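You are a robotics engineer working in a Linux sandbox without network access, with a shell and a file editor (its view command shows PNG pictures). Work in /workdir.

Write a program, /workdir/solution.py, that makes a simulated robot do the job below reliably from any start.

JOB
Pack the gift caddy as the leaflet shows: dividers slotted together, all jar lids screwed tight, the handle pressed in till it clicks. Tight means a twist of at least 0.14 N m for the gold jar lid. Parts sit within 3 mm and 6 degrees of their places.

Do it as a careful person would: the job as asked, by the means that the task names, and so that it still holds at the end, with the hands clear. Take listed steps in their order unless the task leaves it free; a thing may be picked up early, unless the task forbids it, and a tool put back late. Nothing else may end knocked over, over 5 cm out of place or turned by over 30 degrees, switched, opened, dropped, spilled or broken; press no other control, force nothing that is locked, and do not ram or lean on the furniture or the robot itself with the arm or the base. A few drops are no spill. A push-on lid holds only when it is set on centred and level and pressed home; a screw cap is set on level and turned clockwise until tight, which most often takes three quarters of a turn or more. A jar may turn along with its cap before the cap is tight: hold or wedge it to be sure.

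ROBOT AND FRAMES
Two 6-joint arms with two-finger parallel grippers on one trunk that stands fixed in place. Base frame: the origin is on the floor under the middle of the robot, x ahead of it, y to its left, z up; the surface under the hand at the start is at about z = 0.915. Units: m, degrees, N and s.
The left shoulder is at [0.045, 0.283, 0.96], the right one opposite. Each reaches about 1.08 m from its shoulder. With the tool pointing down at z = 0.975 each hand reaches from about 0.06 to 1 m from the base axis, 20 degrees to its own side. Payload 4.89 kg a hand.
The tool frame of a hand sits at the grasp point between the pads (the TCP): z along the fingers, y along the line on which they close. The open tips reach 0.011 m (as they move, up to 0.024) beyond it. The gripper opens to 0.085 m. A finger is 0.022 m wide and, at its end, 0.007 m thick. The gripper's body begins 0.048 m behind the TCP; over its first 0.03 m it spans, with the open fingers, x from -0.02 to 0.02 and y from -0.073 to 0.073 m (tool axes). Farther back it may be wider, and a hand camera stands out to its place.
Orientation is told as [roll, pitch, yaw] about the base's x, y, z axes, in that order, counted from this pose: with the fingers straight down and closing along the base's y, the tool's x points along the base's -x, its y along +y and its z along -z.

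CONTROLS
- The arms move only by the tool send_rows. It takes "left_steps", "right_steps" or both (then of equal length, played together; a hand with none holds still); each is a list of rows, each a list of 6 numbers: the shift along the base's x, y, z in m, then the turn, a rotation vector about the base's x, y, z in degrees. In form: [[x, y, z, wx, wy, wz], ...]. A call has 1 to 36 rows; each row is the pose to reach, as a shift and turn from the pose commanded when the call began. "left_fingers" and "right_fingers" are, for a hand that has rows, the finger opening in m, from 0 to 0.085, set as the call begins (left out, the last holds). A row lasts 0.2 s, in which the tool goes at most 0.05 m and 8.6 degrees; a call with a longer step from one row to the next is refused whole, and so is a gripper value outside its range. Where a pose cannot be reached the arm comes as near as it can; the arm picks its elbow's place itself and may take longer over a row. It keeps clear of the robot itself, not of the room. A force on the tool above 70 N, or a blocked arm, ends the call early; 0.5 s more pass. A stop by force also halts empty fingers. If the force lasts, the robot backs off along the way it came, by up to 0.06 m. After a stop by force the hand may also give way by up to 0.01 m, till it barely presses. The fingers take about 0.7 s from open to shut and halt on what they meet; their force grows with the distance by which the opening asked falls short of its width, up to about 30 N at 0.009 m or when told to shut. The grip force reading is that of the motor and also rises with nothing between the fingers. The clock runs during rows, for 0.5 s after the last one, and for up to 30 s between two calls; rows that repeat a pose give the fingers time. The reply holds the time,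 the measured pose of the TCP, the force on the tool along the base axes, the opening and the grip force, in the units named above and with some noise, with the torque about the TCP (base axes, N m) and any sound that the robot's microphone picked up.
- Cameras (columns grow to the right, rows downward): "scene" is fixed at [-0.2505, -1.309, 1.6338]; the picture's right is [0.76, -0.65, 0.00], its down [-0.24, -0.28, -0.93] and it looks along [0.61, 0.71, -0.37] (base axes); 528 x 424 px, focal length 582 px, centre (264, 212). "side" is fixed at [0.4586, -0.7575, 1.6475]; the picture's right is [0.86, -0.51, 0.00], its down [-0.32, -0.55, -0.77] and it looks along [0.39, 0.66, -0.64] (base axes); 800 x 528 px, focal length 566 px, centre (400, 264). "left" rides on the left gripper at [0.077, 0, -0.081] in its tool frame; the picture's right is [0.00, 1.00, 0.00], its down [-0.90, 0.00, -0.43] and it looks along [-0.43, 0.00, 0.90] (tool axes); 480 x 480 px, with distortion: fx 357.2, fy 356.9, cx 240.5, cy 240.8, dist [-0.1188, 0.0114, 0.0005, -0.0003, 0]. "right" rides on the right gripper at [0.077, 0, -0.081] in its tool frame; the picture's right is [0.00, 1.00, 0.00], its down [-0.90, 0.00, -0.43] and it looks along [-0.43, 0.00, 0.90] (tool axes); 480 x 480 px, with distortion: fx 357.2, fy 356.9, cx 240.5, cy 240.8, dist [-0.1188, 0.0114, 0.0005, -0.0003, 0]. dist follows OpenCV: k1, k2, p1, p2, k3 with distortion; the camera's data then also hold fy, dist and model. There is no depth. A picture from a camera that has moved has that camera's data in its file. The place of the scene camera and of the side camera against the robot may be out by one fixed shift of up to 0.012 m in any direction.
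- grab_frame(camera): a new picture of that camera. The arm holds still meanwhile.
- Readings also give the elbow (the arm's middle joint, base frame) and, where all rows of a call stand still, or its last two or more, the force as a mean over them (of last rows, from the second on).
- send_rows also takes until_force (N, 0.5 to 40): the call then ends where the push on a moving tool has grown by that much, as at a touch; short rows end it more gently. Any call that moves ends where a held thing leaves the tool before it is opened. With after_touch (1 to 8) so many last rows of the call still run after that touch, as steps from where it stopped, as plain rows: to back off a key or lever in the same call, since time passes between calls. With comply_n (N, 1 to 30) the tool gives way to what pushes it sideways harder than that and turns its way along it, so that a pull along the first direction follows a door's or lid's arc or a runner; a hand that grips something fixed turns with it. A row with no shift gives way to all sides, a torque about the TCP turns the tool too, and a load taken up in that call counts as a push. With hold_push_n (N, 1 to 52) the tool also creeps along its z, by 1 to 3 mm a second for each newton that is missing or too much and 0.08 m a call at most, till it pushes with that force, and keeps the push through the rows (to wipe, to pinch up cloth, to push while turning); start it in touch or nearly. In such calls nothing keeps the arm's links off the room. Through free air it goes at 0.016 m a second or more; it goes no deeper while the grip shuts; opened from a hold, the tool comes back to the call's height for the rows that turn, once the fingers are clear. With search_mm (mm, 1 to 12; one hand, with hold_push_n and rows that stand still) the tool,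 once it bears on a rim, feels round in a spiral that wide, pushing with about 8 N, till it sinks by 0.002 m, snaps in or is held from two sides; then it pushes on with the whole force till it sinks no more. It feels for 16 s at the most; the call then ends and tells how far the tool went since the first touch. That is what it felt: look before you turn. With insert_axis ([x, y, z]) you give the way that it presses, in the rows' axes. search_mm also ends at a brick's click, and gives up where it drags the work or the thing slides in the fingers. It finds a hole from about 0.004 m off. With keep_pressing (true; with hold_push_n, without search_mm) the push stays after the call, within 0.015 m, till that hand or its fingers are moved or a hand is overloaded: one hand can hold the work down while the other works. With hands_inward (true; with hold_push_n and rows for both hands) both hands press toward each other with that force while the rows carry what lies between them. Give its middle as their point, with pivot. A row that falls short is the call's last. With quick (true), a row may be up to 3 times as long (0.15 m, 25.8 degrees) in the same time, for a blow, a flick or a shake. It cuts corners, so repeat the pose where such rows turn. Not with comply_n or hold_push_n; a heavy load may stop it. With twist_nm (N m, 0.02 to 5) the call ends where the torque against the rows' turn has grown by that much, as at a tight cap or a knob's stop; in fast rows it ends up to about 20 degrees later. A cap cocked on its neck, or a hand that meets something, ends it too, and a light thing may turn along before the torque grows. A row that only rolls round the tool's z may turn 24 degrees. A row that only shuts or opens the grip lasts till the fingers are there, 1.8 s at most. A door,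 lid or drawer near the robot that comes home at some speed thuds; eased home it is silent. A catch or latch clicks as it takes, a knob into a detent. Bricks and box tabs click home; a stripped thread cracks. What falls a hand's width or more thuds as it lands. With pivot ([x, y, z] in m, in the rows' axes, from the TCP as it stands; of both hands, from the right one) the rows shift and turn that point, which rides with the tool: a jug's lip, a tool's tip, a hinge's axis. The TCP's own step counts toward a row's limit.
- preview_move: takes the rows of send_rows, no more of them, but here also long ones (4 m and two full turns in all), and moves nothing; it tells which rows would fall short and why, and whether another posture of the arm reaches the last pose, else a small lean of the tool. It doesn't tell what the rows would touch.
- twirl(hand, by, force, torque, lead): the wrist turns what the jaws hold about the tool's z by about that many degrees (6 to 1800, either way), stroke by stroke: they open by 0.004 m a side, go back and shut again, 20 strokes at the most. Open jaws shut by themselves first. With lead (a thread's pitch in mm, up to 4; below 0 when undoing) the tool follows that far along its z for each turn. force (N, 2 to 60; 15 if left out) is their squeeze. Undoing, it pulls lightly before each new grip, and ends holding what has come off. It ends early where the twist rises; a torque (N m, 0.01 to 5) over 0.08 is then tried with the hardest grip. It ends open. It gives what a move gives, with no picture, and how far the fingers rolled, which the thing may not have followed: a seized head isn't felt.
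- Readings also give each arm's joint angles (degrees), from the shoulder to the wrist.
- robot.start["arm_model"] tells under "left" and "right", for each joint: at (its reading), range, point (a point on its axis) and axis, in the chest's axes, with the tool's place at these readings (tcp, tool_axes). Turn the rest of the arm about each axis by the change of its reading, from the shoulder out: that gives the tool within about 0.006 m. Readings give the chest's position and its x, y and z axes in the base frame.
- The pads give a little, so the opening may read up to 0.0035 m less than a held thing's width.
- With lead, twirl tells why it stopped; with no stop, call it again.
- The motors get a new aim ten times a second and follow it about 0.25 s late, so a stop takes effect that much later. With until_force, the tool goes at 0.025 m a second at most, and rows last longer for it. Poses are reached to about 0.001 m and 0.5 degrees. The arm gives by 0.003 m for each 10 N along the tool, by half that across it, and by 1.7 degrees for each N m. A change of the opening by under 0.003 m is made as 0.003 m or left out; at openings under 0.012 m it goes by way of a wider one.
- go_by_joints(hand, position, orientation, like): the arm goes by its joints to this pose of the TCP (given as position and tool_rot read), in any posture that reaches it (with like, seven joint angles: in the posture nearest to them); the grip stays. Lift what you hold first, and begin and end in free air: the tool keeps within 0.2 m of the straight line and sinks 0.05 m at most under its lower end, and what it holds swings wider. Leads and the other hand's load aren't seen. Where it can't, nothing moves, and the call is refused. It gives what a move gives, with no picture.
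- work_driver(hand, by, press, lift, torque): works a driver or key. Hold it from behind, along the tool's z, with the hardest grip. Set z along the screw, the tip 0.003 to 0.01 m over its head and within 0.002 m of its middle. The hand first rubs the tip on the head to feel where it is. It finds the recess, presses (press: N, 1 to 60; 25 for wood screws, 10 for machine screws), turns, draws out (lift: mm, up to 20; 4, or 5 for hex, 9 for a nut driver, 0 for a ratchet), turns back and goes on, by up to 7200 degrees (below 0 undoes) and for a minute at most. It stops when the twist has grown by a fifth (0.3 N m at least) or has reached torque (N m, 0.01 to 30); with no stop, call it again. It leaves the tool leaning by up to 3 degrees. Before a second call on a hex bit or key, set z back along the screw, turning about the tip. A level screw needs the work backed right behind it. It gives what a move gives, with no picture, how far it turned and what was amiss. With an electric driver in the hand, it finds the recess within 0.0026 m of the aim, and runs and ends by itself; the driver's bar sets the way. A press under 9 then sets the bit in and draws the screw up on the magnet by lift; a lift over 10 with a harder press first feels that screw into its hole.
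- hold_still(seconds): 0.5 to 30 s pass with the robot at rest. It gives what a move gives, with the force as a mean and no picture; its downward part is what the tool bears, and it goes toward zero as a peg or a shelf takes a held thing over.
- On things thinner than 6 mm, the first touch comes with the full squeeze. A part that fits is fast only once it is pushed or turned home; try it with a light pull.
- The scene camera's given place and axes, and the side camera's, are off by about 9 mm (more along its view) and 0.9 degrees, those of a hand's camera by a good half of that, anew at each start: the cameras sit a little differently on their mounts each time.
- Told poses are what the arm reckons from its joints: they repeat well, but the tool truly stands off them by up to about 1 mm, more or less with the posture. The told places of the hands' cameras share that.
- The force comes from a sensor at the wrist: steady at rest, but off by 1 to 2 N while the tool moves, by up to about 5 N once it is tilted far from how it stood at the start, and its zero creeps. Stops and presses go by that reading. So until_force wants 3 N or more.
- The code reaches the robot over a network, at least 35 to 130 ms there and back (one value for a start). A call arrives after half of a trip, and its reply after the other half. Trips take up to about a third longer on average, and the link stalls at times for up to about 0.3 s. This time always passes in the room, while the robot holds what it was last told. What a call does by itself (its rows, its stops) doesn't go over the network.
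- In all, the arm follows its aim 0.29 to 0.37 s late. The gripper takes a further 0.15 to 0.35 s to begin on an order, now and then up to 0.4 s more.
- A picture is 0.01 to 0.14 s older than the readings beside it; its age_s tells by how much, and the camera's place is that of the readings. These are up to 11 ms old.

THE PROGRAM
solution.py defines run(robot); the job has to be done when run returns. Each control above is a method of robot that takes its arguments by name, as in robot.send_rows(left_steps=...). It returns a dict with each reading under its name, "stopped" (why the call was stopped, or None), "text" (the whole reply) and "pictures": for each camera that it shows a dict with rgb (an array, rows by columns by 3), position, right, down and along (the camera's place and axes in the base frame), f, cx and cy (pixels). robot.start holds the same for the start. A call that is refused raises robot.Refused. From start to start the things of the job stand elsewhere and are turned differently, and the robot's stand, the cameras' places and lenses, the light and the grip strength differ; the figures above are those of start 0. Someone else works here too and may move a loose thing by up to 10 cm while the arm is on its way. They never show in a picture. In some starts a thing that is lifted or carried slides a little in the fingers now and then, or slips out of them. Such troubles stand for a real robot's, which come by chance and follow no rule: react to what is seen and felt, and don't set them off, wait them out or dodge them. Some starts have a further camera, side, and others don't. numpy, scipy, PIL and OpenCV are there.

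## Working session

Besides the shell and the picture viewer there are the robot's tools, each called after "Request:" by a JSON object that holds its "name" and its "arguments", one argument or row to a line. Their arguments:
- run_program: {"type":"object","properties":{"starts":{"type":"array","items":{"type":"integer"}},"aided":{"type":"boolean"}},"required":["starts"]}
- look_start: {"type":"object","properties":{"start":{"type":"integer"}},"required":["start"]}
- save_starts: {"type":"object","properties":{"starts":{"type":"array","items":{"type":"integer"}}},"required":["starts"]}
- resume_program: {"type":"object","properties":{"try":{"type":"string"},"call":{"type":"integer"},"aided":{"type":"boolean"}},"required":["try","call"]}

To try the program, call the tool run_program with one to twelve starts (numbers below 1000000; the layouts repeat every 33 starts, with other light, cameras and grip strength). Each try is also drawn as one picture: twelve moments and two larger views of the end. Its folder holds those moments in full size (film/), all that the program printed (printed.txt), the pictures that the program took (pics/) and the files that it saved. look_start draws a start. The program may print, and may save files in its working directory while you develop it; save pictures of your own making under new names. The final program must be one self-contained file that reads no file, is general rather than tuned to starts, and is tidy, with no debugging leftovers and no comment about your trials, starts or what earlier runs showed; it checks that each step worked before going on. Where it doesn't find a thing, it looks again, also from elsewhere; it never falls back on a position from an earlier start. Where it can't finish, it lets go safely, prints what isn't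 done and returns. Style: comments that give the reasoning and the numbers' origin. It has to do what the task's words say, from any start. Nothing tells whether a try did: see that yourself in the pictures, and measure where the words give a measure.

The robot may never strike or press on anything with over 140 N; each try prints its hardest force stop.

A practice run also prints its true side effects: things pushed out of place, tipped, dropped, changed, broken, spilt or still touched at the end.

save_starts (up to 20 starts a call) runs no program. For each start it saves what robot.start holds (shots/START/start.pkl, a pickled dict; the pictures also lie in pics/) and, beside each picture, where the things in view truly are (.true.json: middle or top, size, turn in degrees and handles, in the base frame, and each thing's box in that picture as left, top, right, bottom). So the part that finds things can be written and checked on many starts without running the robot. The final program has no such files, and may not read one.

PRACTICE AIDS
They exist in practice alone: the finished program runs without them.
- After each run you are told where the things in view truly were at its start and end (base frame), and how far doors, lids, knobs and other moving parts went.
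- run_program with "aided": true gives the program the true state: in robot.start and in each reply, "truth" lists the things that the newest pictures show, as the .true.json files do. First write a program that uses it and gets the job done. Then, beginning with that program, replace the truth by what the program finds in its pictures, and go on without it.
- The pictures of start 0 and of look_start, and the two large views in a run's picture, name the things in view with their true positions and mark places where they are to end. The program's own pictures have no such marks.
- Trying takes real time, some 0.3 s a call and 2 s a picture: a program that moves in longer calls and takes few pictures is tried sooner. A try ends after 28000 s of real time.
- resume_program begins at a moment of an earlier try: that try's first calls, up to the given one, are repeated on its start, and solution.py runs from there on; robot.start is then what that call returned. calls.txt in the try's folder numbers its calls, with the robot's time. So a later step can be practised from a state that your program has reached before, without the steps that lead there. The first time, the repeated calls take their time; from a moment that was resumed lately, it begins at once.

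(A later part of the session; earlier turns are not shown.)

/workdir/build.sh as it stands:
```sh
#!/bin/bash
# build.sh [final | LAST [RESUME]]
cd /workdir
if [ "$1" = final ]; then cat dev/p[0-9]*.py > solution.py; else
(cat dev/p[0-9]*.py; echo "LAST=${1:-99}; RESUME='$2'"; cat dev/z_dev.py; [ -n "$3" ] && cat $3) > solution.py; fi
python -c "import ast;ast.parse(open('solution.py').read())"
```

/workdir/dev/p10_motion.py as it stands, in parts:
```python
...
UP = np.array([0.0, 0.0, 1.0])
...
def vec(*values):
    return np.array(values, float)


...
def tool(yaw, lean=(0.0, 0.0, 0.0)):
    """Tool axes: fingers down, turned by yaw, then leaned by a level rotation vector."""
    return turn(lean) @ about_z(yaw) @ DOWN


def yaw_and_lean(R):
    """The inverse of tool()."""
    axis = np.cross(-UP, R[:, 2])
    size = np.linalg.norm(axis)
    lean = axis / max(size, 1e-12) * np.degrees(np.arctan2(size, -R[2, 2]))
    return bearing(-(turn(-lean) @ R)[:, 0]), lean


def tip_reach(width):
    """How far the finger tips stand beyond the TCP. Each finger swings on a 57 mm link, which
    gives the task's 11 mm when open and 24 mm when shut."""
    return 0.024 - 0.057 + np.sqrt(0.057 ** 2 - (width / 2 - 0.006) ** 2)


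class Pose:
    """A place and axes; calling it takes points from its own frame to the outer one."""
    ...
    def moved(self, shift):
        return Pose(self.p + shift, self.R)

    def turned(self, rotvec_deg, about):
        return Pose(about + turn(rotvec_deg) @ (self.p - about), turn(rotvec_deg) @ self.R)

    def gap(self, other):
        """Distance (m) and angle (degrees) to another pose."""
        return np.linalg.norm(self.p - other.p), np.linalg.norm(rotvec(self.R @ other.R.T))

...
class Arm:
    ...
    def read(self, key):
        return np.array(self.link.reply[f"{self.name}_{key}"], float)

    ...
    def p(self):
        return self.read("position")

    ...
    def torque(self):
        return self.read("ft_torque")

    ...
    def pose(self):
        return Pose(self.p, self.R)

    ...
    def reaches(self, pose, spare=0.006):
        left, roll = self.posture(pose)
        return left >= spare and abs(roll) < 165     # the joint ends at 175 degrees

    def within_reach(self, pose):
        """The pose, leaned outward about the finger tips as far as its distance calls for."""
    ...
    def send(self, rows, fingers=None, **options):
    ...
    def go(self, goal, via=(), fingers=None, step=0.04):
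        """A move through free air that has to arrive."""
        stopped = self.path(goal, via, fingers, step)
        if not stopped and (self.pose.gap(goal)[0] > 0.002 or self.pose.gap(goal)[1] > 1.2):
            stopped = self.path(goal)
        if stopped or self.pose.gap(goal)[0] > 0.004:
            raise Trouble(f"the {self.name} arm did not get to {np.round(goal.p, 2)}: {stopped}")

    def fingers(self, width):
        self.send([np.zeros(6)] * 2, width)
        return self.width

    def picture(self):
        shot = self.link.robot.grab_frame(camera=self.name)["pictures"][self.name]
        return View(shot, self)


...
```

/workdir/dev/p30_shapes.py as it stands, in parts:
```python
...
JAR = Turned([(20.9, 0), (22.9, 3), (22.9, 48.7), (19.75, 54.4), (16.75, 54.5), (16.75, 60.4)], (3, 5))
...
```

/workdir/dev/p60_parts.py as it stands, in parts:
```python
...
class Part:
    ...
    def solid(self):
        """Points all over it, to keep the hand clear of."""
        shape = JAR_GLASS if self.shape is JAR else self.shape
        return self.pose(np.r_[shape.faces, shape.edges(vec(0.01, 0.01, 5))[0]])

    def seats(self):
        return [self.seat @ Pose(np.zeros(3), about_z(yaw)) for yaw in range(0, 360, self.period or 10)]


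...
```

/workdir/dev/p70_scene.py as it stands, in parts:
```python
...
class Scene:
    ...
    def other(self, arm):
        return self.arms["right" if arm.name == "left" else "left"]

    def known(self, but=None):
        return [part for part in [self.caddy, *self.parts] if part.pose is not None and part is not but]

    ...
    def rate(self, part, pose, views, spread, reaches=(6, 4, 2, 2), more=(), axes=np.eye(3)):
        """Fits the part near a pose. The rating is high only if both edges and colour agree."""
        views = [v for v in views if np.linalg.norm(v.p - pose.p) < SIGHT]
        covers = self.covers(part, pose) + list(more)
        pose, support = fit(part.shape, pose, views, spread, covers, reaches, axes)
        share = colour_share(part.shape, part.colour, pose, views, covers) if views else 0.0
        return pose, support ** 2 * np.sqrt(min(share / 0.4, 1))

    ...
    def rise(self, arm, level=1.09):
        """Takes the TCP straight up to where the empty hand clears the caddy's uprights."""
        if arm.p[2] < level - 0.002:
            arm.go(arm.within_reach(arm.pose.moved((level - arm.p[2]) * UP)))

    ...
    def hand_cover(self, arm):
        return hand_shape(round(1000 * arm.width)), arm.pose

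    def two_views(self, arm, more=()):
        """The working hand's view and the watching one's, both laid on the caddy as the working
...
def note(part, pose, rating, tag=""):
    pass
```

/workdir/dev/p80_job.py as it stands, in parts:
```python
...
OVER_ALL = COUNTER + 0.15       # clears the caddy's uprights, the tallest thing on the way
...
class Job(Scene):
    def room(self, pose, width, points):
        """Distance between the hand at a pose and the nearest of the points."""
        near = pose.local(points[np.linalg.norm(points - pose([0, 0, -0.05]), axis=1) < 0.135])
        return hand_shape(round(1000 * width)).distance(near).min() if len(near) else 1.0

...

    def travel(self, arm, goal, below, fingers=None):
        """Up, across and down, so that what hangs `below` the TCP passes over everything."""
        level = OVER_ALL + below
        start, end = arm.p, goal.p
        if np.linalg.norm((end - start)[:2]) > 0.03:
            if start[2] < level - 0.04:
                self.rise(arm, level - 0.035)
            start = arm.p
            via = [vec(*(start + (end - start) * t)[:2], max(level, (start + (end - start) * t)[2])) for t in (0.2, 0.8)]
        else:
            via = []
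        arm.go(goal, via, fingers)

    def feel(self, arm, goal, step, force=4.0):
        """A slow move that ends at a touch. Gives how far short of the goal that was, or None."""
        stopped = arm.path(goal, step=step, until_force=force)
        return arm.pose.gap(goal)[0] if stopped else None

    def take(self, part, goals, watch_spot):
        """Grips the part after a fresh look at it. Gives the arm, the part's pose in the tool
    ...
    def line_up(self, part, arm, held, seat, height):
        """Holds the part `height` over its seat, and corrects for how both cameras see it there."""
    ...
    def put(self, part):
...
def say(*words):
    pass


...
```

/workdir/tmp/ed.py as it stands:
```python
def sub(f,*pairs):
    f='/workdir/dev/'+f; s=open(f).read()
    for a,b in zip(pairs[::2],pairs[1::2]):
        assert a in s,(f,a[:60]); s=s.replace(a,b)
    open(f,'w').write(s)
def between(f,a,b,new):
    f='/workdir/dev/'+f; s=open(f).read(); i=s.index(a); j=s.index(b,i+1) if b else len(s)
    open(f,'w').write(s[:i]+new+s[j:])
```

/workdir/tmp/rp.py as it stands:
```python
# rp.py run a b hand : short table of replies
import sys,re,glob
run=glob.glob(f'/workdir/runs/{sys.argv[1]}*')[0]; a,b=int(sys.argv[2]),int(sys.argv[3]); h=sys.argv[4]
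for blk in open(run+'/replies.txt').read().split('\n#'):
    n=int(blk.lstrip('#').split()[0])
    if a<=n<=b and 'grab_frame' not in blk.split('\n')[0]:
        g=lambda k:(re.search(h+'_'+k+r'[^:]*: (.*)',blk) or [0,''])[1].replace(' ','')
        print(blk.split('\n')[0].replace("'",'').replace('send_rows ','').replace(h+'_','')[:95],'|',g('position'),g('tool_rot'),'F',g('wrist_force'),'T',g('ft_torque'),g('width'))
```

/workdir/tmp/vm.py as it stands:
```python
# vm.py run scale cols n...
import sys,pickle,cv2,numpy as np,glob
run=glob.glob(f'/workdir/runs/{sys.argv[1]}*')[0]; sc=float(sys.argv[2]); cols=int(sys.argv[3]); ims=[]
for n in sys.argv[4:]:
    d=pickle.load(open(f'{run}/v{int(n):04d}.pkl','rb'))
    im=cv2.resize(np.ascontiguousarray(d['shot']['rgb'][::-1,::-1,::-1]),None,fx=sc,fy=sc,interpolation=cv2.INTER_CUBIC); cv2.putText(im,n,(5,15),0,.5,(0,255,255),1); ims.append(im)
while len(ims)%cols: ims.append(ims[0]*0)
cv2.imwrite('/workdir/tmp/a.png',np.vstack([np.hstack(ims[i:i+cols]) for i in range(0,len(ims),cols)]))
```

```bash
cd /workdir && head -4 runs/010_start0/log.txt | cut -c1-130; cat > dev/x4.py <<'EOF'
def _put(self,part):
    for _ in range(3):
        try: return self.put(part)
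        except Trouble as t:
            say('trouble',t); a=self.arms[part.hand]; a.fingers(part.width+0.016); self.rise(a)
def free_turn(self,part,arm):
    pts=np.concatenate([o.solid() for o in self.known(part) if not(o.shape is JAR and np.linalg.norm((o.pose.p-self.caddy.pose(part.seat.p))[:2])<.02)])
    c=self.caddy.pose(part.seat.p)+(0.0035+tip_reach(.046))*UP
    out={}
    for yaw in range(-180,180,10):
        P=Pose(c,tool(yaw)); out[yaw]=(round(self.room(P,.046,pts)*1000),round(self.room(P,.053,pts)*1000)) if arm.reaches(P) else None
    say(part.name,' '.join(f'{k}:{v[0]}/{v[1]}' for k,v in out.items() if v))
def lid(self,part,y0,span,push,tw):
    arm=self.arms['right']; free_turn(self,part,arm)
    arm, held, goal = self.take(part, [self.caddy.pose @ seat for seat in part.seats()], self.caddy.pose(part.seat.p))
    goal=goal.turned([0,0,y0-yaw_and_lean((goal@held.inverse).R)[0]],goal.p)
    seat = self.caddy.pose.inverse @ goal
    arm.go(arm.pose.moved(0.025 * UP), step=0.008)
    self.travel(arm, goal.moved(.04 * UP) @ held.inverse, held.p[2])
    held=self.line_up(part,arm,held,seat,.025)
    home=self.caddy.pose@seat@held.inverse
    self.feel(arm,home.moved(0.013*UP),0.003)
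    self.feel(arm,home.moved(-0.006*UP),0.001)
    def st(tag,s=''): say(tag,np.round((arm.p-home.p)*1000,1),round(yaw_and_lean(arm.R)[0],1),arm.force,arm.torque,arm.width,[t['yaw'] for t in _R.truth if 'strawb' in t['name']],(s or '')[:80])
    st('touch')
    for k in range(8):
        rows=[np.r_[0,0,0,0,0,-a] for a in np.linspace(0,span,int(span/5)+1)]
        s=arm.send(rows,hold_push_n=push,twist_nm=tw); st('stroke',s)
        self.other(arm).picture()
        if s: break
        arm.fingers(0.053); st('open')
        arm.go(Pose([*home.p[:2],arm.p[2]],home.R))
        arm.fingers(0.034); st('shut')
    arm.fingers(0.053); arm.go(arm.pose.moved(0.1*UP)); part.pose=self.caddy.pose@seat; part.packed=True
    views=self.two_views(arm)
    part.pose, rating = self.rate(part, part.pose, views, (0.002, 0.002, 0.003, 1, 1, 1), more=[self.hand_cover(arm)])
    note(part, part.pose, rating, "packed")
Job.steps=lambda self:[self.survey, self.fetch_caddy] + [lambda part=part: _put(self,part) for part in self.parts[:12]]+[lambda:lid(self,self.parts[12],90,60,15,0.2)]
EOF
./build.sh 15 /workdir/runs/010_start0/s11.pkl dev/x4.py
```

```text
#0 ==== step 0 t 0.0000 cpu 0
#32  caddy r=0.57 [0.7323 0.084  0.9156] 7.8 t0.1 err [-0.7 -0.1 -0.1] 179.8 tilt 0
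#32  long divider r=0.23 [0.8857 0.478  0.9193] 98.9 t0.1 err [ 1.7  5.  -4.7] -0.1 tilt 0
#32  short divider 1 r=0.73 [0.7049 0.5162 0.9225] 99.1 t0.1 err [-0.1  1.2 -1.6] 0.1 tilt 0
```

Request:
{"name": "resume_program", "arguments": {
  "try": "runs/010_start0",
  "call": 254,
  "aided": true
}}

```text
start 0: the program ran to its end; ended at 715 s after 113 calls; force stops 1, the hardest at 79 N; side effects: none; picture: runs/011_start0/film.png
truly, at the start (base frame, m): pine gift caddy middle [0.733, 0.084, 0.983], turned -172.0 degrees; long card divider middle [0.884, 0.473, 0.945], turned -81.0 degrees; short card divider middle [0.814, 0.533, 0.945], turned -81.0 degrees; short card divider middle [0.76, 0.524, 0.945], turned -81.0 degrees; short card divider middle [0.705, 0.515, 0.945], turned -81.0 degrees; strawberry jam jar middle [0.853, -0.345, 0.957], turned -85.0 degrees; apricot jam jar middle [0.841, -0.206, 0.957], turned -85.0 degrees; blueberry jam jar middle [0.85, -0.443, 0.957], turned 177.0 degrees; mint jelly jar middle [0.847, -0.276, 0.957], turned -85.0 degrees; maple syrup bottle middle [0.92, -0.234, 0.97], turned -85.0 degrees; blue tea tin middle [0.766, 0.378, 0.962], turned -81.0 degrees; teal cocoa tin middle [0.841, 0.39, 0.962], turned -81.0 degrees; honey bottle middle [0.917, -0.4, 0.97], turned 97.0 degrees; gold jar lid middle [0.769, -0.212, 0.93], turned -85.0 degrees; gold jar lid middle [0.775, -0.282, 0.93], turned -85.0 degrees; gold jar lid middle [0.781, -0.352, 0.93], turned -85.0 degrees
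truly, at the end (base frame, m): pine gift caddy middle [0.57, 0.003, 0.983], turned -85.0 degrees; long card divider middle [0.57, 0.003, 0.944], turned 95.0 degrees; short card divider middle [0.571, 0.003, 0.944], turned -175.0 degrees; short card divider middle [0.575, -0.057, 0.944], turned -175.0 degrees; short card divider middle [0.566, 0.063, 0.944], turned -175.0 degrees; strawberry jam jar middle [0.534, 0.095, 0.956], turned -42.0 degrees; apricot jam jar middle [0.537, 0.036, 0.956], turned -63.0 degrees; blueberry jam jar middle [0.544, -0.026, 0.956], turned -132.0 degrees; mint jelly jar middle [0.544, -0.095, 0.978], turned -168.0 degrees; maple syrup bottle middle [0.596, 0.101, 0.969], turned -1.0 degrees; blue tea tin middle [0.597, 0.036, 0.961], turned -175.0 degrees; teal cocoa tin middle [0.603, -0.024, 0.961], turned -86.0 degrees; honey bottle middle [0.606, -0.081, 0.969], turned 162.0 degrees; gold jar lid middle [0.72, -0.183, 0.93], turned 84.0 degrees; gold jar lid middle [0.775, -0.282, 0.93], turned -85.0 degrees; gold jar lid middle [0.781, -0.352, 0.93], turned -85.0 degrees
^^^^^^^^^^^^^^^^^
  File "solution.py", line 1279, in lid
    self.travel(arm, goal.moved(.04 * UP) @ held.inverse, held.p[2])
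    ~~~~~~~~~~~^^^^^^^^^^^^^^^^^^^^^^^^^^^^^^^^^^^^^^^^^^^^^^^^^^^^^
  File "solution.py", line 1089, in travel
    arm.go(goal, via, fingers)
    ~~~~~~^^^^^^^^^^^^^^^^^^^^
  File "solution.py", line 228, in go
    raise Trouble(f"the {self.name} arm did not get to {np.round(goal.p, 2)}: {stopped}")
<run_path>.Trouble: the right arm did not get to [0.54 0.12 1.04]: stopped in row 6 (right hand): the held thing left the tool; the commanded pose is now the measured one
```

```bash
cd /workdir && cat > lg.sh <<'EOF'
#!/bin/bash
cat /workdir/runs/$1*/log.txt | grep -v -e 'side caddy' -e 'own caddy' -e 'force on the tool changed' -e ' miss ' | cut -c1-${2:-150}
EOF
chmod +x lg.sh; ./lg.sh 011 330 | grep -v -e hover -e grip -e ' down' -e ' held ' -e plan
```

```text
#254 ==== step 11 t 509.9000 cpu 1
#284 packed apricot jar r=0.38 [0.5389 0.0604 0.9227] 20.3 t0.2 err [ 0.  -0.6 -3.1] 86.3 tilt 0
#284 seat error [-0.7309 -1.061  -1.8187] 0.1554
#284 ==== step 12 t 562.9000 cpu 2
#308 packed blueberry jar r=0.43 [ 0.5398 -0.0002  0.9245] 40.3 t0.1 err [-1.2  1.9 -1.3] 175.3 tilt 0
#308 seat error [-0.2465 -0.163  -0.1285] 0.2913
#308 ==== step 13 t 603.6000 cpu 3
#318   STOP stopped in row 14 (right hand): the force on the tool passed its limit at 79 N (the readings are from after the stop); the commanded pose is now the measured one
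#318 trouble the right arm did not get to [ 0.54 -0.06  1.06]: stopped in row 14 (right hand): the force on the tool passed its limit at 79 N (the readings are from after the stop); the commanded pose is now the measured one
#327  mint jar none
#341  mint jar r=0.11 [ 0.5428 -0.0856  0.9255] -0.0 t0.1 err [ -1.3   9.4 -22.3] 168.0 tilt 127
#341 trouble the mint jar is not to be found
#356  mint jar r=0.10 [ 0.5426 -0.0861  0.925 ] -0.0 t0.1 err [ -1.4   8.9 -22.8] 168.0 tilt 127
#356 trouble the mint jar is not to be found
#357 ==== step 14 t 692.9000 cpu 10
#357 lid 1 -180:-5/-5 -170:0/0 -160:4/4 -120:5/5 -110:4/5 -100:4/5 -90:5/5 -80:2/2 -70:-6/-7 -60:-12/-12 -50:-12/-13 -40:-13/-13 -30:-13/-13 -20:-11/-10 -10:-11/-10 0:-5/-5 10:0/0 20:4/4 30:6/5 40:10/10 50:10/11 60:5/5 70:4/5 80:4/5 90:5/5 100:2/2 110:-6/-7 120:-12/-12 130:-12/-13 140:-13/-13 150:-13/-13 160:-11/-10 170:-11/-10
#367 Traceback (most recent call last):
  File "solution.py", line 1258, in run
    step()
    ~~~~^^
  File "solution.py", line 1298, in <lambda>
    Job.steps=lambda self:[self.survey, self.fetch_caddy] + [lambda part=part: _put(self,part) for part in self.parts[:12]]+[lambda:lid(self,self.parts[12],90,60,15,0.2)]
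                                                                                                                                    ~~~^^^^^^^^^^^^^^^^^^^^^^^^^^^^^^^^^^
  File "solution.py", line 1279, in lid
    self.travel(arm, goal.moved(.04 * UP) @ held.inverse, held.p[2])
    ~~~~~~~~~~~^^^^^^^^^^^^^^^^^^^^^^^^^^^^^^^^^^^^^^^^^^^^^^^^^^^^^
  File "solution.py", line 1089, in travel
    arm.go(goal, via, fingers)
    ~~~~~~^^^^^^^^^^^^^^^^^^^^
  File "solution.py", line 228, in go
    raise Trouble(f"the {self.name} arm did not get to {np.round(goal.p, 2)}: {stopped}")
```

```bash
cd /workdir && python tmp/rp.py 010 258 262 right; python tmp/rp.py 011 254 272 right; python tmp/rp.py 011 361 367 right; grep -A26 '^#367 ' runs/011_start0/replies.txt | tail -8 | cut -c1-300
```

```text
258 {steps: 2, fingers: 0.0555} | [0.8414,-0.2057,1.1005] [0.3,0.2,10.0] F [0.3,-0.1,0.6] T [0.01,0.05,0.02] 0.0552
259 {steps: 6, until_force: 5} | [0.8416,-0.2068,1.0257] [-0.1,-0.1,10.0] F [0.7,-0.6,0.5] T [0.08,0.09,0.02] 0.0552
260 {steps: 9, until_force: 4.0} | [0.8424,-0.2063,1.0003] [-0.1,-0.1,10.0] F [0.1,-0.5,0.9] T [0.07,0.02,0.0] 0.0552
261 {steps: 2, fingers: 0.0275} | [0.8424,-0.2062,1.0004] [-0.1,-0.1,10.0] F [0.2,-0.5,1.3] T [0.06,0.06,0.01] 0.0397
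262 {steps: 5} | [0.8423,-0.2061,1.026] [-0.1,-0.1,10.0] F [0.0,-0.9,0.2] T [0.14,0.0,0.0] 0.0272
#255 {left_steps: 3, left_fingers: 0.085} | [0.5398,0.1193,1.1005] [0.2,-0.6,40.2] F [0.3,-1.0,0.1] T [0.13,0.05,0.0] 0.0851
256 {steps: 15, fingers: 0.085} | [0.8419,-0.2058,1.1008] [0.1,-0.2,10.1] F [0.3,-0.3,0.8] T [0.05,0.03,0.01] 0.0851
258 {steps: 2, fingers: 0.0555} | [0.8419,-0.2056,1.1007] [0.1,-0.2,10.1] F [0.5,-0.5,0.7] T [0.08,0.07,0.0] 0.0552
259 {steps: 6, until_force: 5} | [0.8415,-0.2062,1.0259] [0.1,-0.2,10.1] F [-0.2,-0.9,0.7] T [0.14,-0.03,0.02] 0.0552
260 {steps: 9, until_force: 4.0} | [0.8417,-0.2064,1.0009] [-0.2,0.2,10.1] F [0.5,-0.8,0.8] T [0.13,0.06,0.01] 0.0552
261 {steps: 2, fingers: 0.0275} | [0.8417,-0.2063,1.001] [-0.2,0.2,9.6] F [0.1,-0.5,1.1] T [0.11,0.0,0.0] 0.0397
262 {steps: 5} | [0.8417,-0.206,1.026] [-0.2,0.1,9.6] F [-0.3,-1.2,-0.2] T [0.18,-0.06,0.01] 0.0272
263 {steps: 2, fingers: 0.0555} | [0.8417,-0.206,1.0258] [-0.2,0.2,9.6] F [0.0,-0.9,-0.4] T [0.13,-0.03,0.02] 0.0552
264 {steps: 4} | [0.8416,-0.2063,1.0902] [-0.2,0.2,9.6] F [0.2,-1.1,0.0] T [0.15,0.04,0.0] 0.0552
265 {steps: 2, fingers: 0.085} | [0.841,-0.2069,1.1012] [-0.2,0.2,10.1] F [0.1,-0.5,0.7] T [0.08,0.0,0.01] 0.0851
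267 {steps: 2, fingers: 0.0555} | [0.841,-0.2069,1.1011] [-0.2,0.2,10.1] F [0.1,-0.7,0.8] T [0.11,0.0,0.0] 0.0552
268 {steps: 6, until_force: 5} | [0.8414,-0.2066,1.0254] [0.1,-0.2,10.1] F [0.1,-1.6,0.0] T [0.22,0.01,0.02] 0.0552
269 {steps: 9, until_force: 4.0} | [0.8416,-0.2066,1.0009] [0.1,-0.2,10.1] F [0.4,-0.9,1.1] T [0.14,0.07,0.02] 0.0552
270 {steps: 2, fingers: 0.0275} | [0.8416,-0.2066,1.001] [0.1,-0.2,10.1] F [0.6,-0.7,1.1] T [0.12,0.1,0.03] 0.0397
271 {steps: 5} | [0.8417,-0.2065,1.026] [0.1,-0.1,10.1] F [0.4,-0.9,-1.8] T [0.14,0.07,0.01] 0.0397
272 {steps: 4} | [0.8419,-0.2066,1.1078] [0.1,-0.1,10.1] F [0.3,-0.6,-1.4] T [0.1,0.04,0.0] 0.0397
361 {steps: 2, fingers: 0.062} | [0.7683,-0.2112,1.0648] [0.2,-0.1,10.2] F [0.2,-1.1,0.6] T [0.15,0.02,0.0] 0.0624
362 {steps: 7, until_force: 5} | [0.7692,-0.2121,0.975] [-0.1,0.3,9.7] F [0.5,-0.9,0.6] T [0.13,0.08,0.02] 0.0624
363 {steps: 9, until_force: 4.0} | [0.7694,-0.2121,0.9496] [-0.1,0.3,9.7] F [0.5,-0.9,0.7] T [0.12,0.07,0.01] 0.0624
364 {steps: 2, fingers: 0.034} | [0.7696,-0.2121,0.9497] [-0.1,-0.3,10.1] F [0.8,-0.6,0.9] T [0.09,0.07,0.02] 0.0461
365 {steps: 5} | [0.7697,-0.2122,0.975] [-0.1,-0.3,10.1] F [0.9,-0.5,-0.3] T [0.07,0.13,0.01] 0.0461
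366 {steps: 4} | [0.7695,-0.2123,1.0549] [-0.1,-0.3,10.1] F [-0.2,-1.0,-0.3] T [0.13,-0.02,0.0] 0.0461
367 {steps: 16} | [0.6928,-0.102,1.09] [-0.3,0.2,37.2] F [0.3,-1.3,0.3] T [0.17,0.03,0.02] 0.0344
right_gripper_force: 0.1
right_joint angles: [15.9, 28.7, 0.0, 61.4, 90.1, 90.3, -21.3]
right_elbow: [0.2539, -0.3569, 1.333]
right joints allow a turn about the tool's z of: [190.0, -150.0]
chest position: [0.0, -0.0003, 0.9599]
chest axes: [[1.0, -0.0001, 0.0], [0.0001, 1.0, 0.0002], [0.0, -0.0002, 1.0]]
stops so far: 1, the hardest at 79 N
stopped in row 6 (right hand): the held thing left the tool; the commanded pose is now the measured one
```

```bash
cd /workdir && cat > tmp/e.py <<'EOF'
from ed import *
between('p80_job.py','    def travel(','    def feel','''    def travel(self, arm, goal, below, fingers=None):
        """Up, across and down, so that what hangs `below` the TCP passes over everything."""
        level = OVER_ALL + below
        if np.linalg.norm((goal.p - arm.p)[:2]) > 0.03:
            self.rise(arm, level - 0.035)
            over = arm.within_reach(goal.moved(max(level - goal.p[2], 0) * UP))
            via = arm.p + 0.2 * (over.p - arm.p)
            arm.go(over, [vec(*via[:2], max(via[2], level))], fingers)
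        if arm.aim.gap(goal)[0] > 0.001 or arm.aim.gap(goal)[1] > 1:
            arm.go(goal, fingers=fingers)

''')
sub('x4.py',"    for _ in range(3):\n        try: return self.put(part)","    for _ in range(3):\n        try: return (f or self.put)(part)","def _put(self,part)","def _put(self,part,f=None)","[lambda:lid(self,self.parts[12],90,60,15,0.2)]","[lambda:_put(self,self.parts[12],lambda p:lid(self,p,90,70,15,0.2))]")
EOF
cd tmp && python e.py && cd .. && ./build.sh 15 /workdir/runs/010_start0/s11.pkl dev/x4.py
```

```text
(no output)
```

Request:
{"name": "resume_program", "arguments": {
  "try": "runs/010_start0",
  "call": 254,
  "aided": true
}}

```text
start 0: the program ran to its end; ended at 768 s after 136 calls; force stops 0; side effects: none; picture: runs/012_start0/film.png
truly, at the start (base frame, m): pine gift caddy middle [0.733, 0.084, 0.983], turned -172.0 degrees; long card divider middle [0.884, 0.473, 0.945], turned -81.0 degrees; short card divider middle [0.814, 0.533, 0.945], turned -81.0 degrees; short card divider middle [0.76, 0.524, 0.945], turned -81.0 degrees; short card divider middle [0.705, 0.515, 0.945], turned -81.0 degrees; strawberry jam jar middle [0.853, -0.345, 0.957], turned -85.0 degrees; apricot jam jar middle [0.841, -0.206, 0.957], turned -85.0 degrees; blueberry jam jar middle [0.85, -0.443, 0.957], turned 177.0 degrees; mint jelly jar middle [0.847, -0.276, 0.957], turned -85.0 degrees; maple syrup bottle middle [0.92, -0.234, 0.97], turned -85.0 degrees; blue tea tin middle [0.766, 0.378, 0.962], turned -81.0 degrees; teal cocoa tin middle [0.841, 0.39, 0.962], turned -81.0 degrees; honey bottle middle [0.917, -0.4, 0.97], turned 97.0 degrees; gold jar lid middle [0.769, -0.212, 0.93], turned -85.0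 degrees; gold jar lid middle [0.775, -0.282, 0.93], turned -85.0 degrees; gold jar lid middle [0.781, -0.352, 0.93], turned -85.0 degrees
truly, at the end (base frame, m): pine gift caddy middle [0.57, 0.03, 0.983], turned -90.0 degrees; long card divider middle [0.569, 0.03, 0.944], turned 90.0 degrees; short card divider middle [0.57, 0.03, 0.944], turned -180.0 degrees; short card divider middle [0.57, -0.03, 0.944], turned -180.0 degrees; short card divider middle [0.569, 0.09, 0.944], turned -180.0 degrees; strawberry jam jar middle [0.54, 0.122, 0.956], turned 30.0 degrees; apricot jam jar middle [0.539, 0.061, 0.956], turned -67.0 degrees; blueberry jam jar middle [0.54, 0.0, 0.956], turned -143.0 degrees; mint jelly jar middle [0.54, -0.06, 0.956], turned -115.0 degrees; maple syrup bottle middle [0.594, 0.115, 0.969], turned -56.0 degrees; blue tea tin middle [0.599, 0.059, 0.961], turned -180.0 degrees; teal cocoa tin middle [0.601, 0.0, 0.961], turned -90.0 degrees; honey bottle middle [0.6, -0.06, 0.969], turned 158.0 degrees; gold jar lid middle [0.54, 0.122, 0.986], turned 172.0 degrees; gold jar lid middle [0.775, -0.282, 0.93], turned -85.0 degrees; gold jar lid middle [0.781, -0.352, 0.93], turned -85.0 degrees
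```

```bash
cd /workdir && ./lg.sh 012 150 | grep -v -e hover -e grip -e ' down' -e plan | sed -n '/step 13/,$p'
```

```text
#298 ==== step 13 t 589.6000 cpu 2
#312 held mint jar r=0.60 [ 0.5391 -0.0613  0.9856] -29.7 t0.1 err [ 1.  -1.4 -3.2] 84.3 tilt 1
#320 packed mint jar r=0.56 [ 0.5394 -0.0608  0.9226] -29.7 t0.2 err [-0.5 -0.7 -3.2] 85.3 tilt 0
#320 seat error [-0.6344 -0.6983 -1.3426] 0.3650
#320 ==== step 14 t 629.2000 cpu 3
#320 lid 1 -180:-5/-5 -170:0/0 -160:4/4 -120:5/5 -110:4/5 -100:4/5 -90:5/5 -80:2/2 -70:-6/-7 -60:-12/-12 -50:-12/-13 -40:-13/-13 -30:-13/-13 -20:-11/-
#335 held lid 1 r=0.83 [0.5388 0.121  1.0026] 80.0 t1.1 err [-0.1  0.9  0.2] 85.0 tilt 1
#338 touch [0.3 0.2 2.9] 89.5000 [ 0.8 -0.5  1.2] [0.13 0.08 0.02] 0.0461 [-45.0] 
#339 stroke [-0.8 -0.3  1.6] 19.9000 [-1.6 -2.3 13.8] [0.03 0.05 0.06] 0.0461 [-45.0] 
#341 open [-0.8 -0.3  1.6] 19.8000 [-0.3 -0.7  0.3] [ 0.08 -0.01  0.01] 0.0531 [-45.0] 
#344 shut [0.2 0.1 1.5] 89.4000 [ 1.  -0.7  0.6] [0.12 0.07 0.01] 0.0461 [-45.0] 
#345 stroke [0.2 0.1 0.4] 19.7000 [-2.3 -2.4 14.4] [0.02 0.03 0.06] 0.0461 [-45.0] 
#347 open [0.2 0.1 0.4] 19.7000 [-0.2 -0.6  0.2] [ 0.07 -0.03  0.02] 0.0536 [-46.0] 
#350 shut [-0.  -0.1  0.5] 90.1000 [ 0.6 -0.7  0.3] [0.1  0.06 0.01] 0.0461 [-45.0] 
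#351 stroke [ 0.2  0.1 -1.7] 19.9000 [-1.5 -2.3 14.5] [0.06 0.07 0.05] 0.0461 [-46.0] 
#353 open [ 0.3  0.1 -1.6] 19.8000 [ 0.4 -1.1  0.9] [0.13 0.06 0.02] 0.0531 [-46.0] 
#356 shut [ 0.2  0.4 -1.4] 89.5000 [ 0.6 -1.   0.6] [0.09 0.07 0.  ] 0.0464 [-46.0] 
#357 stroke [ 0.8  0.  -3.4] 19.8000 [ 0.9  0.  13.4] [0.08 0.11 0.15] 0.0464 [-67.0] 
#359 open [ 0.9  0.  -3.4] 19.8000 [ 0.5 -0.5  0. ] [0.06 0.08 0.02] 0.0531 [-67.0] 
#362 shut [-0.   0.4 -3.1] 89.6000 [ 0.4 -0.1  0.7] [ 0.02  0.02 -0.01] 0.0461 [-67.0] 
#363 stroke [ 1.  -0.6 -5.6] 19.9000 [ 1.6 -0.6 13.7] [-0.04  0.01  0.14] 0.0461 [-135.0] 
#365 open [ 1.  -0.6 -5.5] 19.9000 [ 0.3 -0.8  0.4] [0.1  0.05 0.  ] 0.0536 [-135.0] 
#368 shut [-0.1 -0.3 -5.1] 89.7000 [ 0.5 -0.9  0.4] [0.13 0.02 0.  ] 0.0461 [-135.0] 
#369 stroke [ 0.7 -0.6 -8.1] 20.1000 [ 0.7 -0.7 16.1] [0.08 0.03 0.18] 0.0461 [160.0] 
#371 open [ 0.6 -0.6 -8. ] 20.1000 [ 0.  -0.7  0.5] [0.09 0.   0.01] 0.0536 [159.0] 
#374 shut [-0.3 -0.2 -8.9] 89.8000 [-0.2 -1.1  5.6] [ 0.17 -0.24  0.01] 0.0464 [160.0] 
#375 stroke [  0.5   0.  -11.9] 20.4000 [ 2.5 -0.9 16.3] [-0.11 -0.12  0.17] 0.0461 [95.0] 
#377 open [  0.6   0.  -11.9] 20.5000 [-0.2 -0.9  0.6] [ 0.13 -0.03  0.  ] 0.0528 [95.0] 
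#380 shut [ -0.    0.5 -12.9] 89.8000 [-0.4 -0.7  0.8] [ 0.11 -0.01  0.  ] 0.0461 [95.0] 
#381 stroke [  2.5  -0.8 -13.1] 19.8000 [ 3.2 -3.  15.6] [-0.15 -0.01  0.12] 0.0461 [25.0] 
#383 open [  2.5  -0.8 -12.9] 19.7000 [ 0.5 -0.8  0.3] [0.11 0.07 0.  ] 0.0531 [25.0] 
#386 shut [  0.1  -0.3 -14.9] 89.7000 [ 0.3 -0.8  0.7] [ 0.08  0.08 -0.01] 0.0467 [30.0] 
#390 packed lid 1 r=0.46 [0.5397 0.1212 0.9787] 79.8 t0.2 err [-0.2 -0.8 -0.7] -92.2 tilt 0
```

```bash
cd /workdir
cat > dev/x4.py <<'EOF'
def _put(self,part,f=None):
    for _ in range(3):
        try: return (f or self.put)(part)
        except Trouble as t:
            say('trouble',t); a=self.arms[part.hand]; a.fingers(part.width+0.016); self.rise(a)
def free_turn(self,part,arm):
    pts=np.concatenate([o.solid() for o in self.known(part) if not(o.shape is JAR and np.linalg.norm((o.pose.p-self.caddy.pose(part.seat.p))[:2])<.02)])
    c=self.caddy.pose(part.seat.p)+(0.0035+tip_reach(.046))*UP
    out={}
    for yaw in range(-100,101,10):
        P=Pose(c,tool(yaw)); out[yaw]=min(self.room(P.moved(-.002*UP),.046,pts),self.room(P,.053,pts))*1000
    say(part.name,' '.join(f'{k}:{v:.0f}' for k,v in out.items()))
    best=(0,0)
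    for a in out:
        n=0
        while out.get(a-n,-9)>2.0: n+=10
        best=max(best,(min(n-10,80),a))
    return best[1],best[0]
def lid(self,part,push,tw,jam,deg):
    arm=self.arms['right']; y0,span=free_turn(self,part,arm); say(y0,span)
    arm, held, goal = self.take(part, [self.caddy.pose @ seat for seat in part.seats()], self.caddy.pose(part.seat.p))
    goal=goal.turned([0,0,y0-yaw_and_lean((goal@held.inverse).R)[0]],goal.p)
    seat = self.caddy.pose.inverse @ goal
    arm.go(arm.pose.moved(0.025 * UP), step=0.008)
    self.travel(arm, goal.moved(.025 * UP) @ held.inverse, held.p[2])
    held=self.line_up(part,arm,held,seat,.025)
    home=self.caddy.pose@seat@held.inverse
    self.feel(arm,home.moved(0.008*UP),0.003)
    self.feel(arm,home.moved(-0.006*UP),0.001)
    def st(tag,s=''): say(tag,np.round((arm.p-home.p)*1000,1),round(yaw_and_lean(arm.R)[0],1),arm.force,arm.torque[2],arm.read('gripper_force'),[t['yaw'] for t in _R.truth if jam in t['name']],(s or '')[:150])
    st('touch'); n=0
    for k in range(9):
        rows=[np.r_[0,0,0,0,0,-a] for a in np.linspace(0,span,int(span/deg)+1)]
        s=arm.send(rows[:1]*3+rows,hold_push_n=push if k else 10,twist_nm=tw); self.other(arm).picture(); st('stroke',s)
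        n+=bool(s)
        if n==2: break
        arm.fingers(0.053)
        arm.go(Pose(self.caddy.pose(part.seat.p)+(0.0015+0.0035+tip_reach(.046))*UP,tool(y0)))
        arm.fingers(0.034)
    arm.fingers(0.053); arm.go(arm.pose.moved(0.1*UP)); part.pose=self.caddy.pose@seat; part.packed=True
    views=self.two_views(arm)
    part.pose, rating = self.rate(part, part.pose, views, (0.002, 0.002, 0.003, 1, 1, 1), more=[self.hand_cover(arm)])
    note(part, part.pose, rating, "packed")
Job.steps=lambda self:[None]*14+[lambda k=k,a=a:_put(self,self.parts[12+k],lambda p:lid(self,p,*a)) for k,a in enumerate([(28,.2,'straw',5),(28,.2,'apri',3),(22,.17,'blueb',3),(34,.24,'mint',4)])]
EOF
./build.sh 18 /workdir/runs/012_start0/s14.pkl dev/x4.py; head -3 runs/012_start0/calls.txt; tail -1 runs/012_start0/calls.txt
```

```text
1 4.3 s send_rows
2 4.4 s grab_frame
3 7.1 s send_rows
390 768.3 s grab_frame
```

Request:
{"name": "resume_program", "arguments": {
  "try": "runs/012_start0",
  "call": 320,
  "aided": true
}}

```text
start 0: the program ran to its end; ended at 972 s after 228 calls; force stops 0; side effects: none; picture: runs/013_start0/film.png
truly, at the start (base frame, m): pine gift caddy middle [0.733, 0.084, 0.983], turned -172.0 degrees; long card divider middle [0.884, 0.473, 0.945], turned -81.0 degrees; short card divider middle [0.814, 0.533, 0.945], turned -81.0 degrees; short card divider middle [0.76, 0.524, 0.945], turned -81.0 degrees; short card divider middle [0.705, 0.515, 0.945], turned -81.0 degrees; strawberry jam jar middle [0.853, -0.345, 0.957], turned -85.0 degrees; apricot jam jar middle [0.841, -0.206, 0.957], turned -85.0 degrees; blueberry jam jar middle [0.85, -0.443, 0.957], turned 177.0 degrees; mint jelly jar middle [0.847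, -0.276, 0.957], turned -85.0 degrees; maple syrup bottle middle [0.92, -0.234, 0.97], turned -85.0 degrees; blue tea tin middle [0.766, 0.378, 0.962], turned -81.0 degrees; teal cocoa tin middle [0.841, 0.39, 0.962], turned -81.0 degrees; honey bottle middle [0.917, -0.4, 0.97], turned 97.0 degrees; gold jar lid middle [0.769, -0.212, 0.93], turned -85.0 degrees; gold jar lid middle [0.775, -0.282, 0.93], turned -85.0 degrees; gold jar lid middle [0.781, -0.352, 0.93], turned -85.0 degrees
truly, at the end (base frame, m): pine gift caddy middle [0.57, 0.03, 0.983], turned -90.0 degrees; long card divider middle [0.57, 0.03, 0.944], turned 90.0 degrees; short card divider middle [0.57, 0.03, 0.944], turned -180.0 degrees; short card divider middle [0.57, -0.03, 0.944], turned -180.0 degrees; short card divider middle [0.57, 0.09, 0.944], turned 180.0 degrees; strawberry jam jar middle [0.54, 0.121, 0.956], turned -46.0 degrees; apricot jam jar middle [0.541, 0.061, 0.956], turned -69.0 degrees; blueberry jam jar middle [0.54, 0.0, 0.956], turned -148.0 degrees; mint jelly jar middle [0.541, -0.061, 0.956], turned -119.0 degrees; maple syrup bottle middle [0.601, 0.122, 0.969], turned -5.0 degrees; blue tea tin middle [0.6, 0.059, 0.961], turned -180.0 degrees; teal cocoa tin middle [0.601, 0.0, 0.961], turned -90.0 degrees; honey bottle middle [0.6, -0.06, 0.969], turned 158.0 degrees; gold jar lid middle [0.54, 0.121, 0.987], turned -157.0 degrees; gold jar lid middle [0.54, 0.0, 0.988], turned -119.0 degrees; gold jar lid middle [0.541, 0.061, 0.988], turned -101.0 degrees
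```

```bash
cd /workdir && ./lg.sh 013 220 | grep -v -e hover -e 'grip l' -e ' down' -e plan -e STOP
```

```text
#320 ==== step 14 t 629.3000 cpu 0
#320 lid 1 -100:2 -90:3 -80:2 -70:-7 -60:-12 -50:-13 -40:-13 -30:-13 -20:-13 -10:-11 0:-5 10:-0 20:3 30:5 40:9 50:10 60:3 70:2 80:2 90:3 100:2
#320 60 40
#335 held lid 1 r=0.65 [0.5389 0.1191 1.0026] 49.9 t0.9 err [-0.2  0.1 -0.8] 84.9 tilt 0
#338 touch [ 0.5 -0.3  2.3] 59.9000 [ 0.6 -0.7  0.8] 0.0200 30.0 [-44.0] 
#340 stroke [-0.  -0.8  1.4] 20.0000 [-0.4 -1.5  8.3] 0.0400 29.7 [-47.0] 
#346 stroke [ 0.3  0.1 -7.1] 20.1000 [ 1.8 -2.4 21.2] 0.0500 29.6 [-47.0] 
#352 stroke [ -0.2  -0.1 -12.6] 39.3000 [ 0.8 -0.7  2.1] 0.0200 29.4 [-43.0] stopped in row 10 (right hand): the torque grew by the amount asked; the commanded pose is now the measured one
#357 stroke [  0.5   0.9 -12.8] 33.4000 [ 1.1 -0.4  2. ] 0.0000 29.9 [-46.0] stopped in row 11 (right hand): the torque grew by the amount asked; the commanded pose is now the measured one
#361 packed lid 1 r=0.55 [0.5409 0.121  0.9797] 49.9 t0.3 err [ 0.9 -0.1 -0.7] -153.1 tilt 0
#361 ==== step 15 t 695.5000 cpu 2
#361 lid 2 -100:-1 -90:-1 -80:-1 -70:-1 -60:-0 -50:2 -40:5 -30:2 -20:-0 -10:-0 0:0 10:-1 20:0 30:3 40:5 50:2 60:-0 70:-1 80:-1 90:-1 100:-1
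#361 40 10
#376 held lid 2 r=0.56 [0.5409 0.0602 1.0029] 59.9 t1.3 err [ 1.   0.3 -1.5] 86.9 tilt 0
#379 touch [ 0.2 -0.2  8.1] 39.9000 [ 0.5 -0.5  1.3] 0.0300 30.2 [-67.0] 
#381 stroke [0.2 0.3 1.2] 30.2000 [ 0.6 -0.2  6.5] 0.0400 29.8 [-68.0] 
#387 stroke [ 0.6  1.2 -7.5] 30.1000 [-0.2 -0.5 21.3] 0.0400 30.0 [-68.0] 
#393 stroke [ 0.9  1.  -9.8] 30.1000 [-0.5 -0.6 19.6] 0.0700 29.6 [-68.0] 
#399 stroke [  0.3   1.  -12.5] 29.9000 [ 0.3  0.1 18.3] 0.1000 29.1 [-68.0] 
#405 stroke [  1.1   0.8 -10.2] 29.9000 [ 0.1 -0.1 17.9] 0.0600 29.6 [-69.0] 
#411 stroke [ 0.9  1.  -8.7] 30.2000 [-0.8 -0.9 20.1] 0.0700 29.8 [-69.0] 
#417 stroke [  1.4   1.3 -10.9] 29.9000 [-0.1 -1.2 19.7] 0.0300 29.9 [-69.0] 
#423 stroke [  1.1   0.8 -11.7] 30.2000 [ 0.6 -0.7 17.3] 0.0700 30.0 [-69.0] 
#429 stroke [ 0.7  0.7 -9.2] 30.0000 [ 0.1 -1.  19.8] 0.0600 29.9 [-69.0] 
#437 packed lid 2 r=0.71 [0.5412 0.0599 0.9818] 60.1 t0.3 err [ 0.3 -1.1  0.4] 161.1 tilt 0
#437 ==== step 16 t 805.6000 cpu 4
#437 lid 3 -100:-1 -90:-0 -80:-1 -70:-1 -60:-0 -50:2 -40:5 -30:1 -20:-1 -10:-1 0:-0 10:-1 20:-1 30:2 40:5 50:2 60:-0 70:-1 80:-1 90:-0 100:-1
#437 50 10
#452 held lid 3 r=0.68 [ 0.5404 -0.0006  1.0046] 50.0 t1.3 err [-0.7 -0.7  0.2] 82.0 tilt 0
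#455 touch [ 0.1 -0.1  3.1] 50.0000 [ 0.  -0.3  1.4] 0.0100 29.9 [-143.0] 
#457 stroke [-0.4  0.5  3. ] 40.0000 [-2.2 -1.4  9.7] 0.0400 29.4 [-147.0] 
#463 stroke [-0.2 -0.3 -4.2] 40.1000 [-1.4 -2.8 19.3] 0.0600 29.5 [-147.0] 
#469 stroke [-0.2 -0.  -0.9] 40.1000 [-2.8 -3.1 17.4] 0.0300 30.5 [-147.0] 
#475 stroke [-0.4 -0.1 -3.1] 40.2000 [-0.9 -1.1 18.7] 0.0400 30.2 [-147.0] 
#481 stroke [-0.6 -0.  -5.1] 40.1000 [ 0.6  0.4 16.3] 0.0500 30.1 [-147.0] 
#487 stroke [-0.1  0.2 -2.4] 40.4000 [-1.1 -1.2 20.3] 0.0500 29.5 [-148.0] 
#493 stroke [-0.3 -0.  -3.2] 40.2000 [-1.6 -3.  17.9] 0.0500 30.2 [-148.0] 
#499 stroke [-0.4  0.4 -5.5] 40.2000 [ 0.8 -0.1 17.1] 0.0600 29.9 [-148.0] 
#505 stroke [-0.7  0.3 -3.4] 40.3000 [-0.3 -0.8 19.2] 0.0500 29.5 [-148.0] 
#513 packed lid 3 r=0.72 [ 0.5405 -0.0009  0.9809] 50.0 t0.4 err [ 0.6 -0.9 -0.5] 169.0 tilt 0
#513 ==== step 17 t 914.2000 cpu 5
#513 lid 4 -100:1 -90:3 -80:3 -70:3 -60:3 -50:8 -40:6 -30:1 -20:-2 -10:-2 0:-4 10:-11 20:-12 30:-13 40:-13 50:-13 60:-12 70:-7 80:1 90:3 100:3
#513 -40 50
#528 held lid 4 r=0.22 [ 0.5413 -0.061   1.0037] -30.2 t1.3 err [  1.2 -60.9  22.3] 88.8 tilt 0
#531 touch [-0.1 -0.5 13.9] -40.2000 [ 0.2 -0.7  0.5] 0.0200 30.2 [-115.0] 
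#533 stroke [-0.1  1.2  6.2] -89.7000 [-1.6 -0.3 10. ] 0.0600 29.9 [-118.0] 
#539 stroke [  0.5   1.  -11. ] -50.5000 [0.5 0.1 2.1] 0.0200 29.7 [-119.0] stopped in row 9 (right hand): the torque grew by the amount asked; the commanded pose is now the measured one
#544 stroke [  0.4   0.5 -10.9] -52.8000 [ 0.4 -0.4  2. ] 0.0200 29.5 [-119.0] stopped in row 9 (right hand): the torque grew by the amount asked; the commanded pose is now the measured one
#548 packed lid 4 r=0.57 [ 0.5409 -0.0615  0.9808] -30.1 t0.1 err [  0.9 -61.5  -0.6] 88.9 tilt 0
```

```bash
cd /workdir
python tmp/vm.py 013 1 4 519 527 528 532
python - <<'EOF'
s=open('/workdir/dev/x4.py').read()
i=s.index("    st('touch'); n=0"); j=s.index("    arm.fingers(0.053); arm.go(arm.pose.moved(0.1*UP))")
s=s[:i]+'''    st('touch'); n=0
    rows=[np.r_[0,0,0,0,0,-a] for a in np.linspace(0,max(span,20),6)]
    s=arm.send(rows[:1]*3+rows,hold_push_n=10); self.other(arm).picture(); st('first',s)
    arm.fingers(0.053); arm.go(arm.pose.moved(0.02*UP)); arm.fingers(w)
    c=self.caddy.pose(part.seat.p)+(0.016+tip_reach(w))*UP
    y0,span={'straw':(95,80),'mint':(-25,70)}.get(jam,(80,150))
    for k in range(9):
        arm.go(Pose(c+0.006*UP,tool(y0)))
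        self.feel(arm,Pose(c-0.006*UP,tool(y0)),0.001); st('top')
        arm.send([np.zeros(6)]*8,hold_push_n=push,keep_pressing=True); st('pressed')
        rows=[np.r_[0,0,0,0,0,-a] for a in np.linspace(0,span,int(span/deg)+1)][:34]
        s=arm.send(rows[:1]*2+rows,hold_push_n=push,twist_nm=tw); self.other(arm).picture(); st('stroke',s)
        say([t['yaw'] for t in _R.truth if 'lid' in t['name'] and np.linalg.norm(c[:2]-t['centre'][:2])<.02],arm.width)
        n+=bool(s)
        arm.go(arm.pose.moved(0.008*UP))
        if n==2: break
'''+s[j:]
s=s.replace("jam,deg):","jam,deg,w):").replace("[(28,.2,'straw',5),(28,.2,'apri',3),(22,.17,'blueb',3),(34,.24,'mint',4)]","[(35,.2,'straw',5,.034),(40,.24,'apri',5,.036),(25,.4,'blueb',5,.034),(45,.26,'mint',4,.030)]")
open('/workdir/dev/x4.py','w').write(s)
EOF
./build.sh 18 /workdir/runs/012_start0/s14.pkl dev/x4.py
```

```text
Traceback (most recent call last):
  File "/workdir/tmp/vm.py", line 5, in <module>
    d=pickle.load(open(f'{run}/v{int(n):04d}.pkl','rb'))
                  ~~~~^^^^^^^^^^^^^^^^^^^^^^^^^^^^^^^^^
FileNotFoundError: [Errno 2] No such file or directory: '/workdir/runs/013_start0/v0519.pkl'
```

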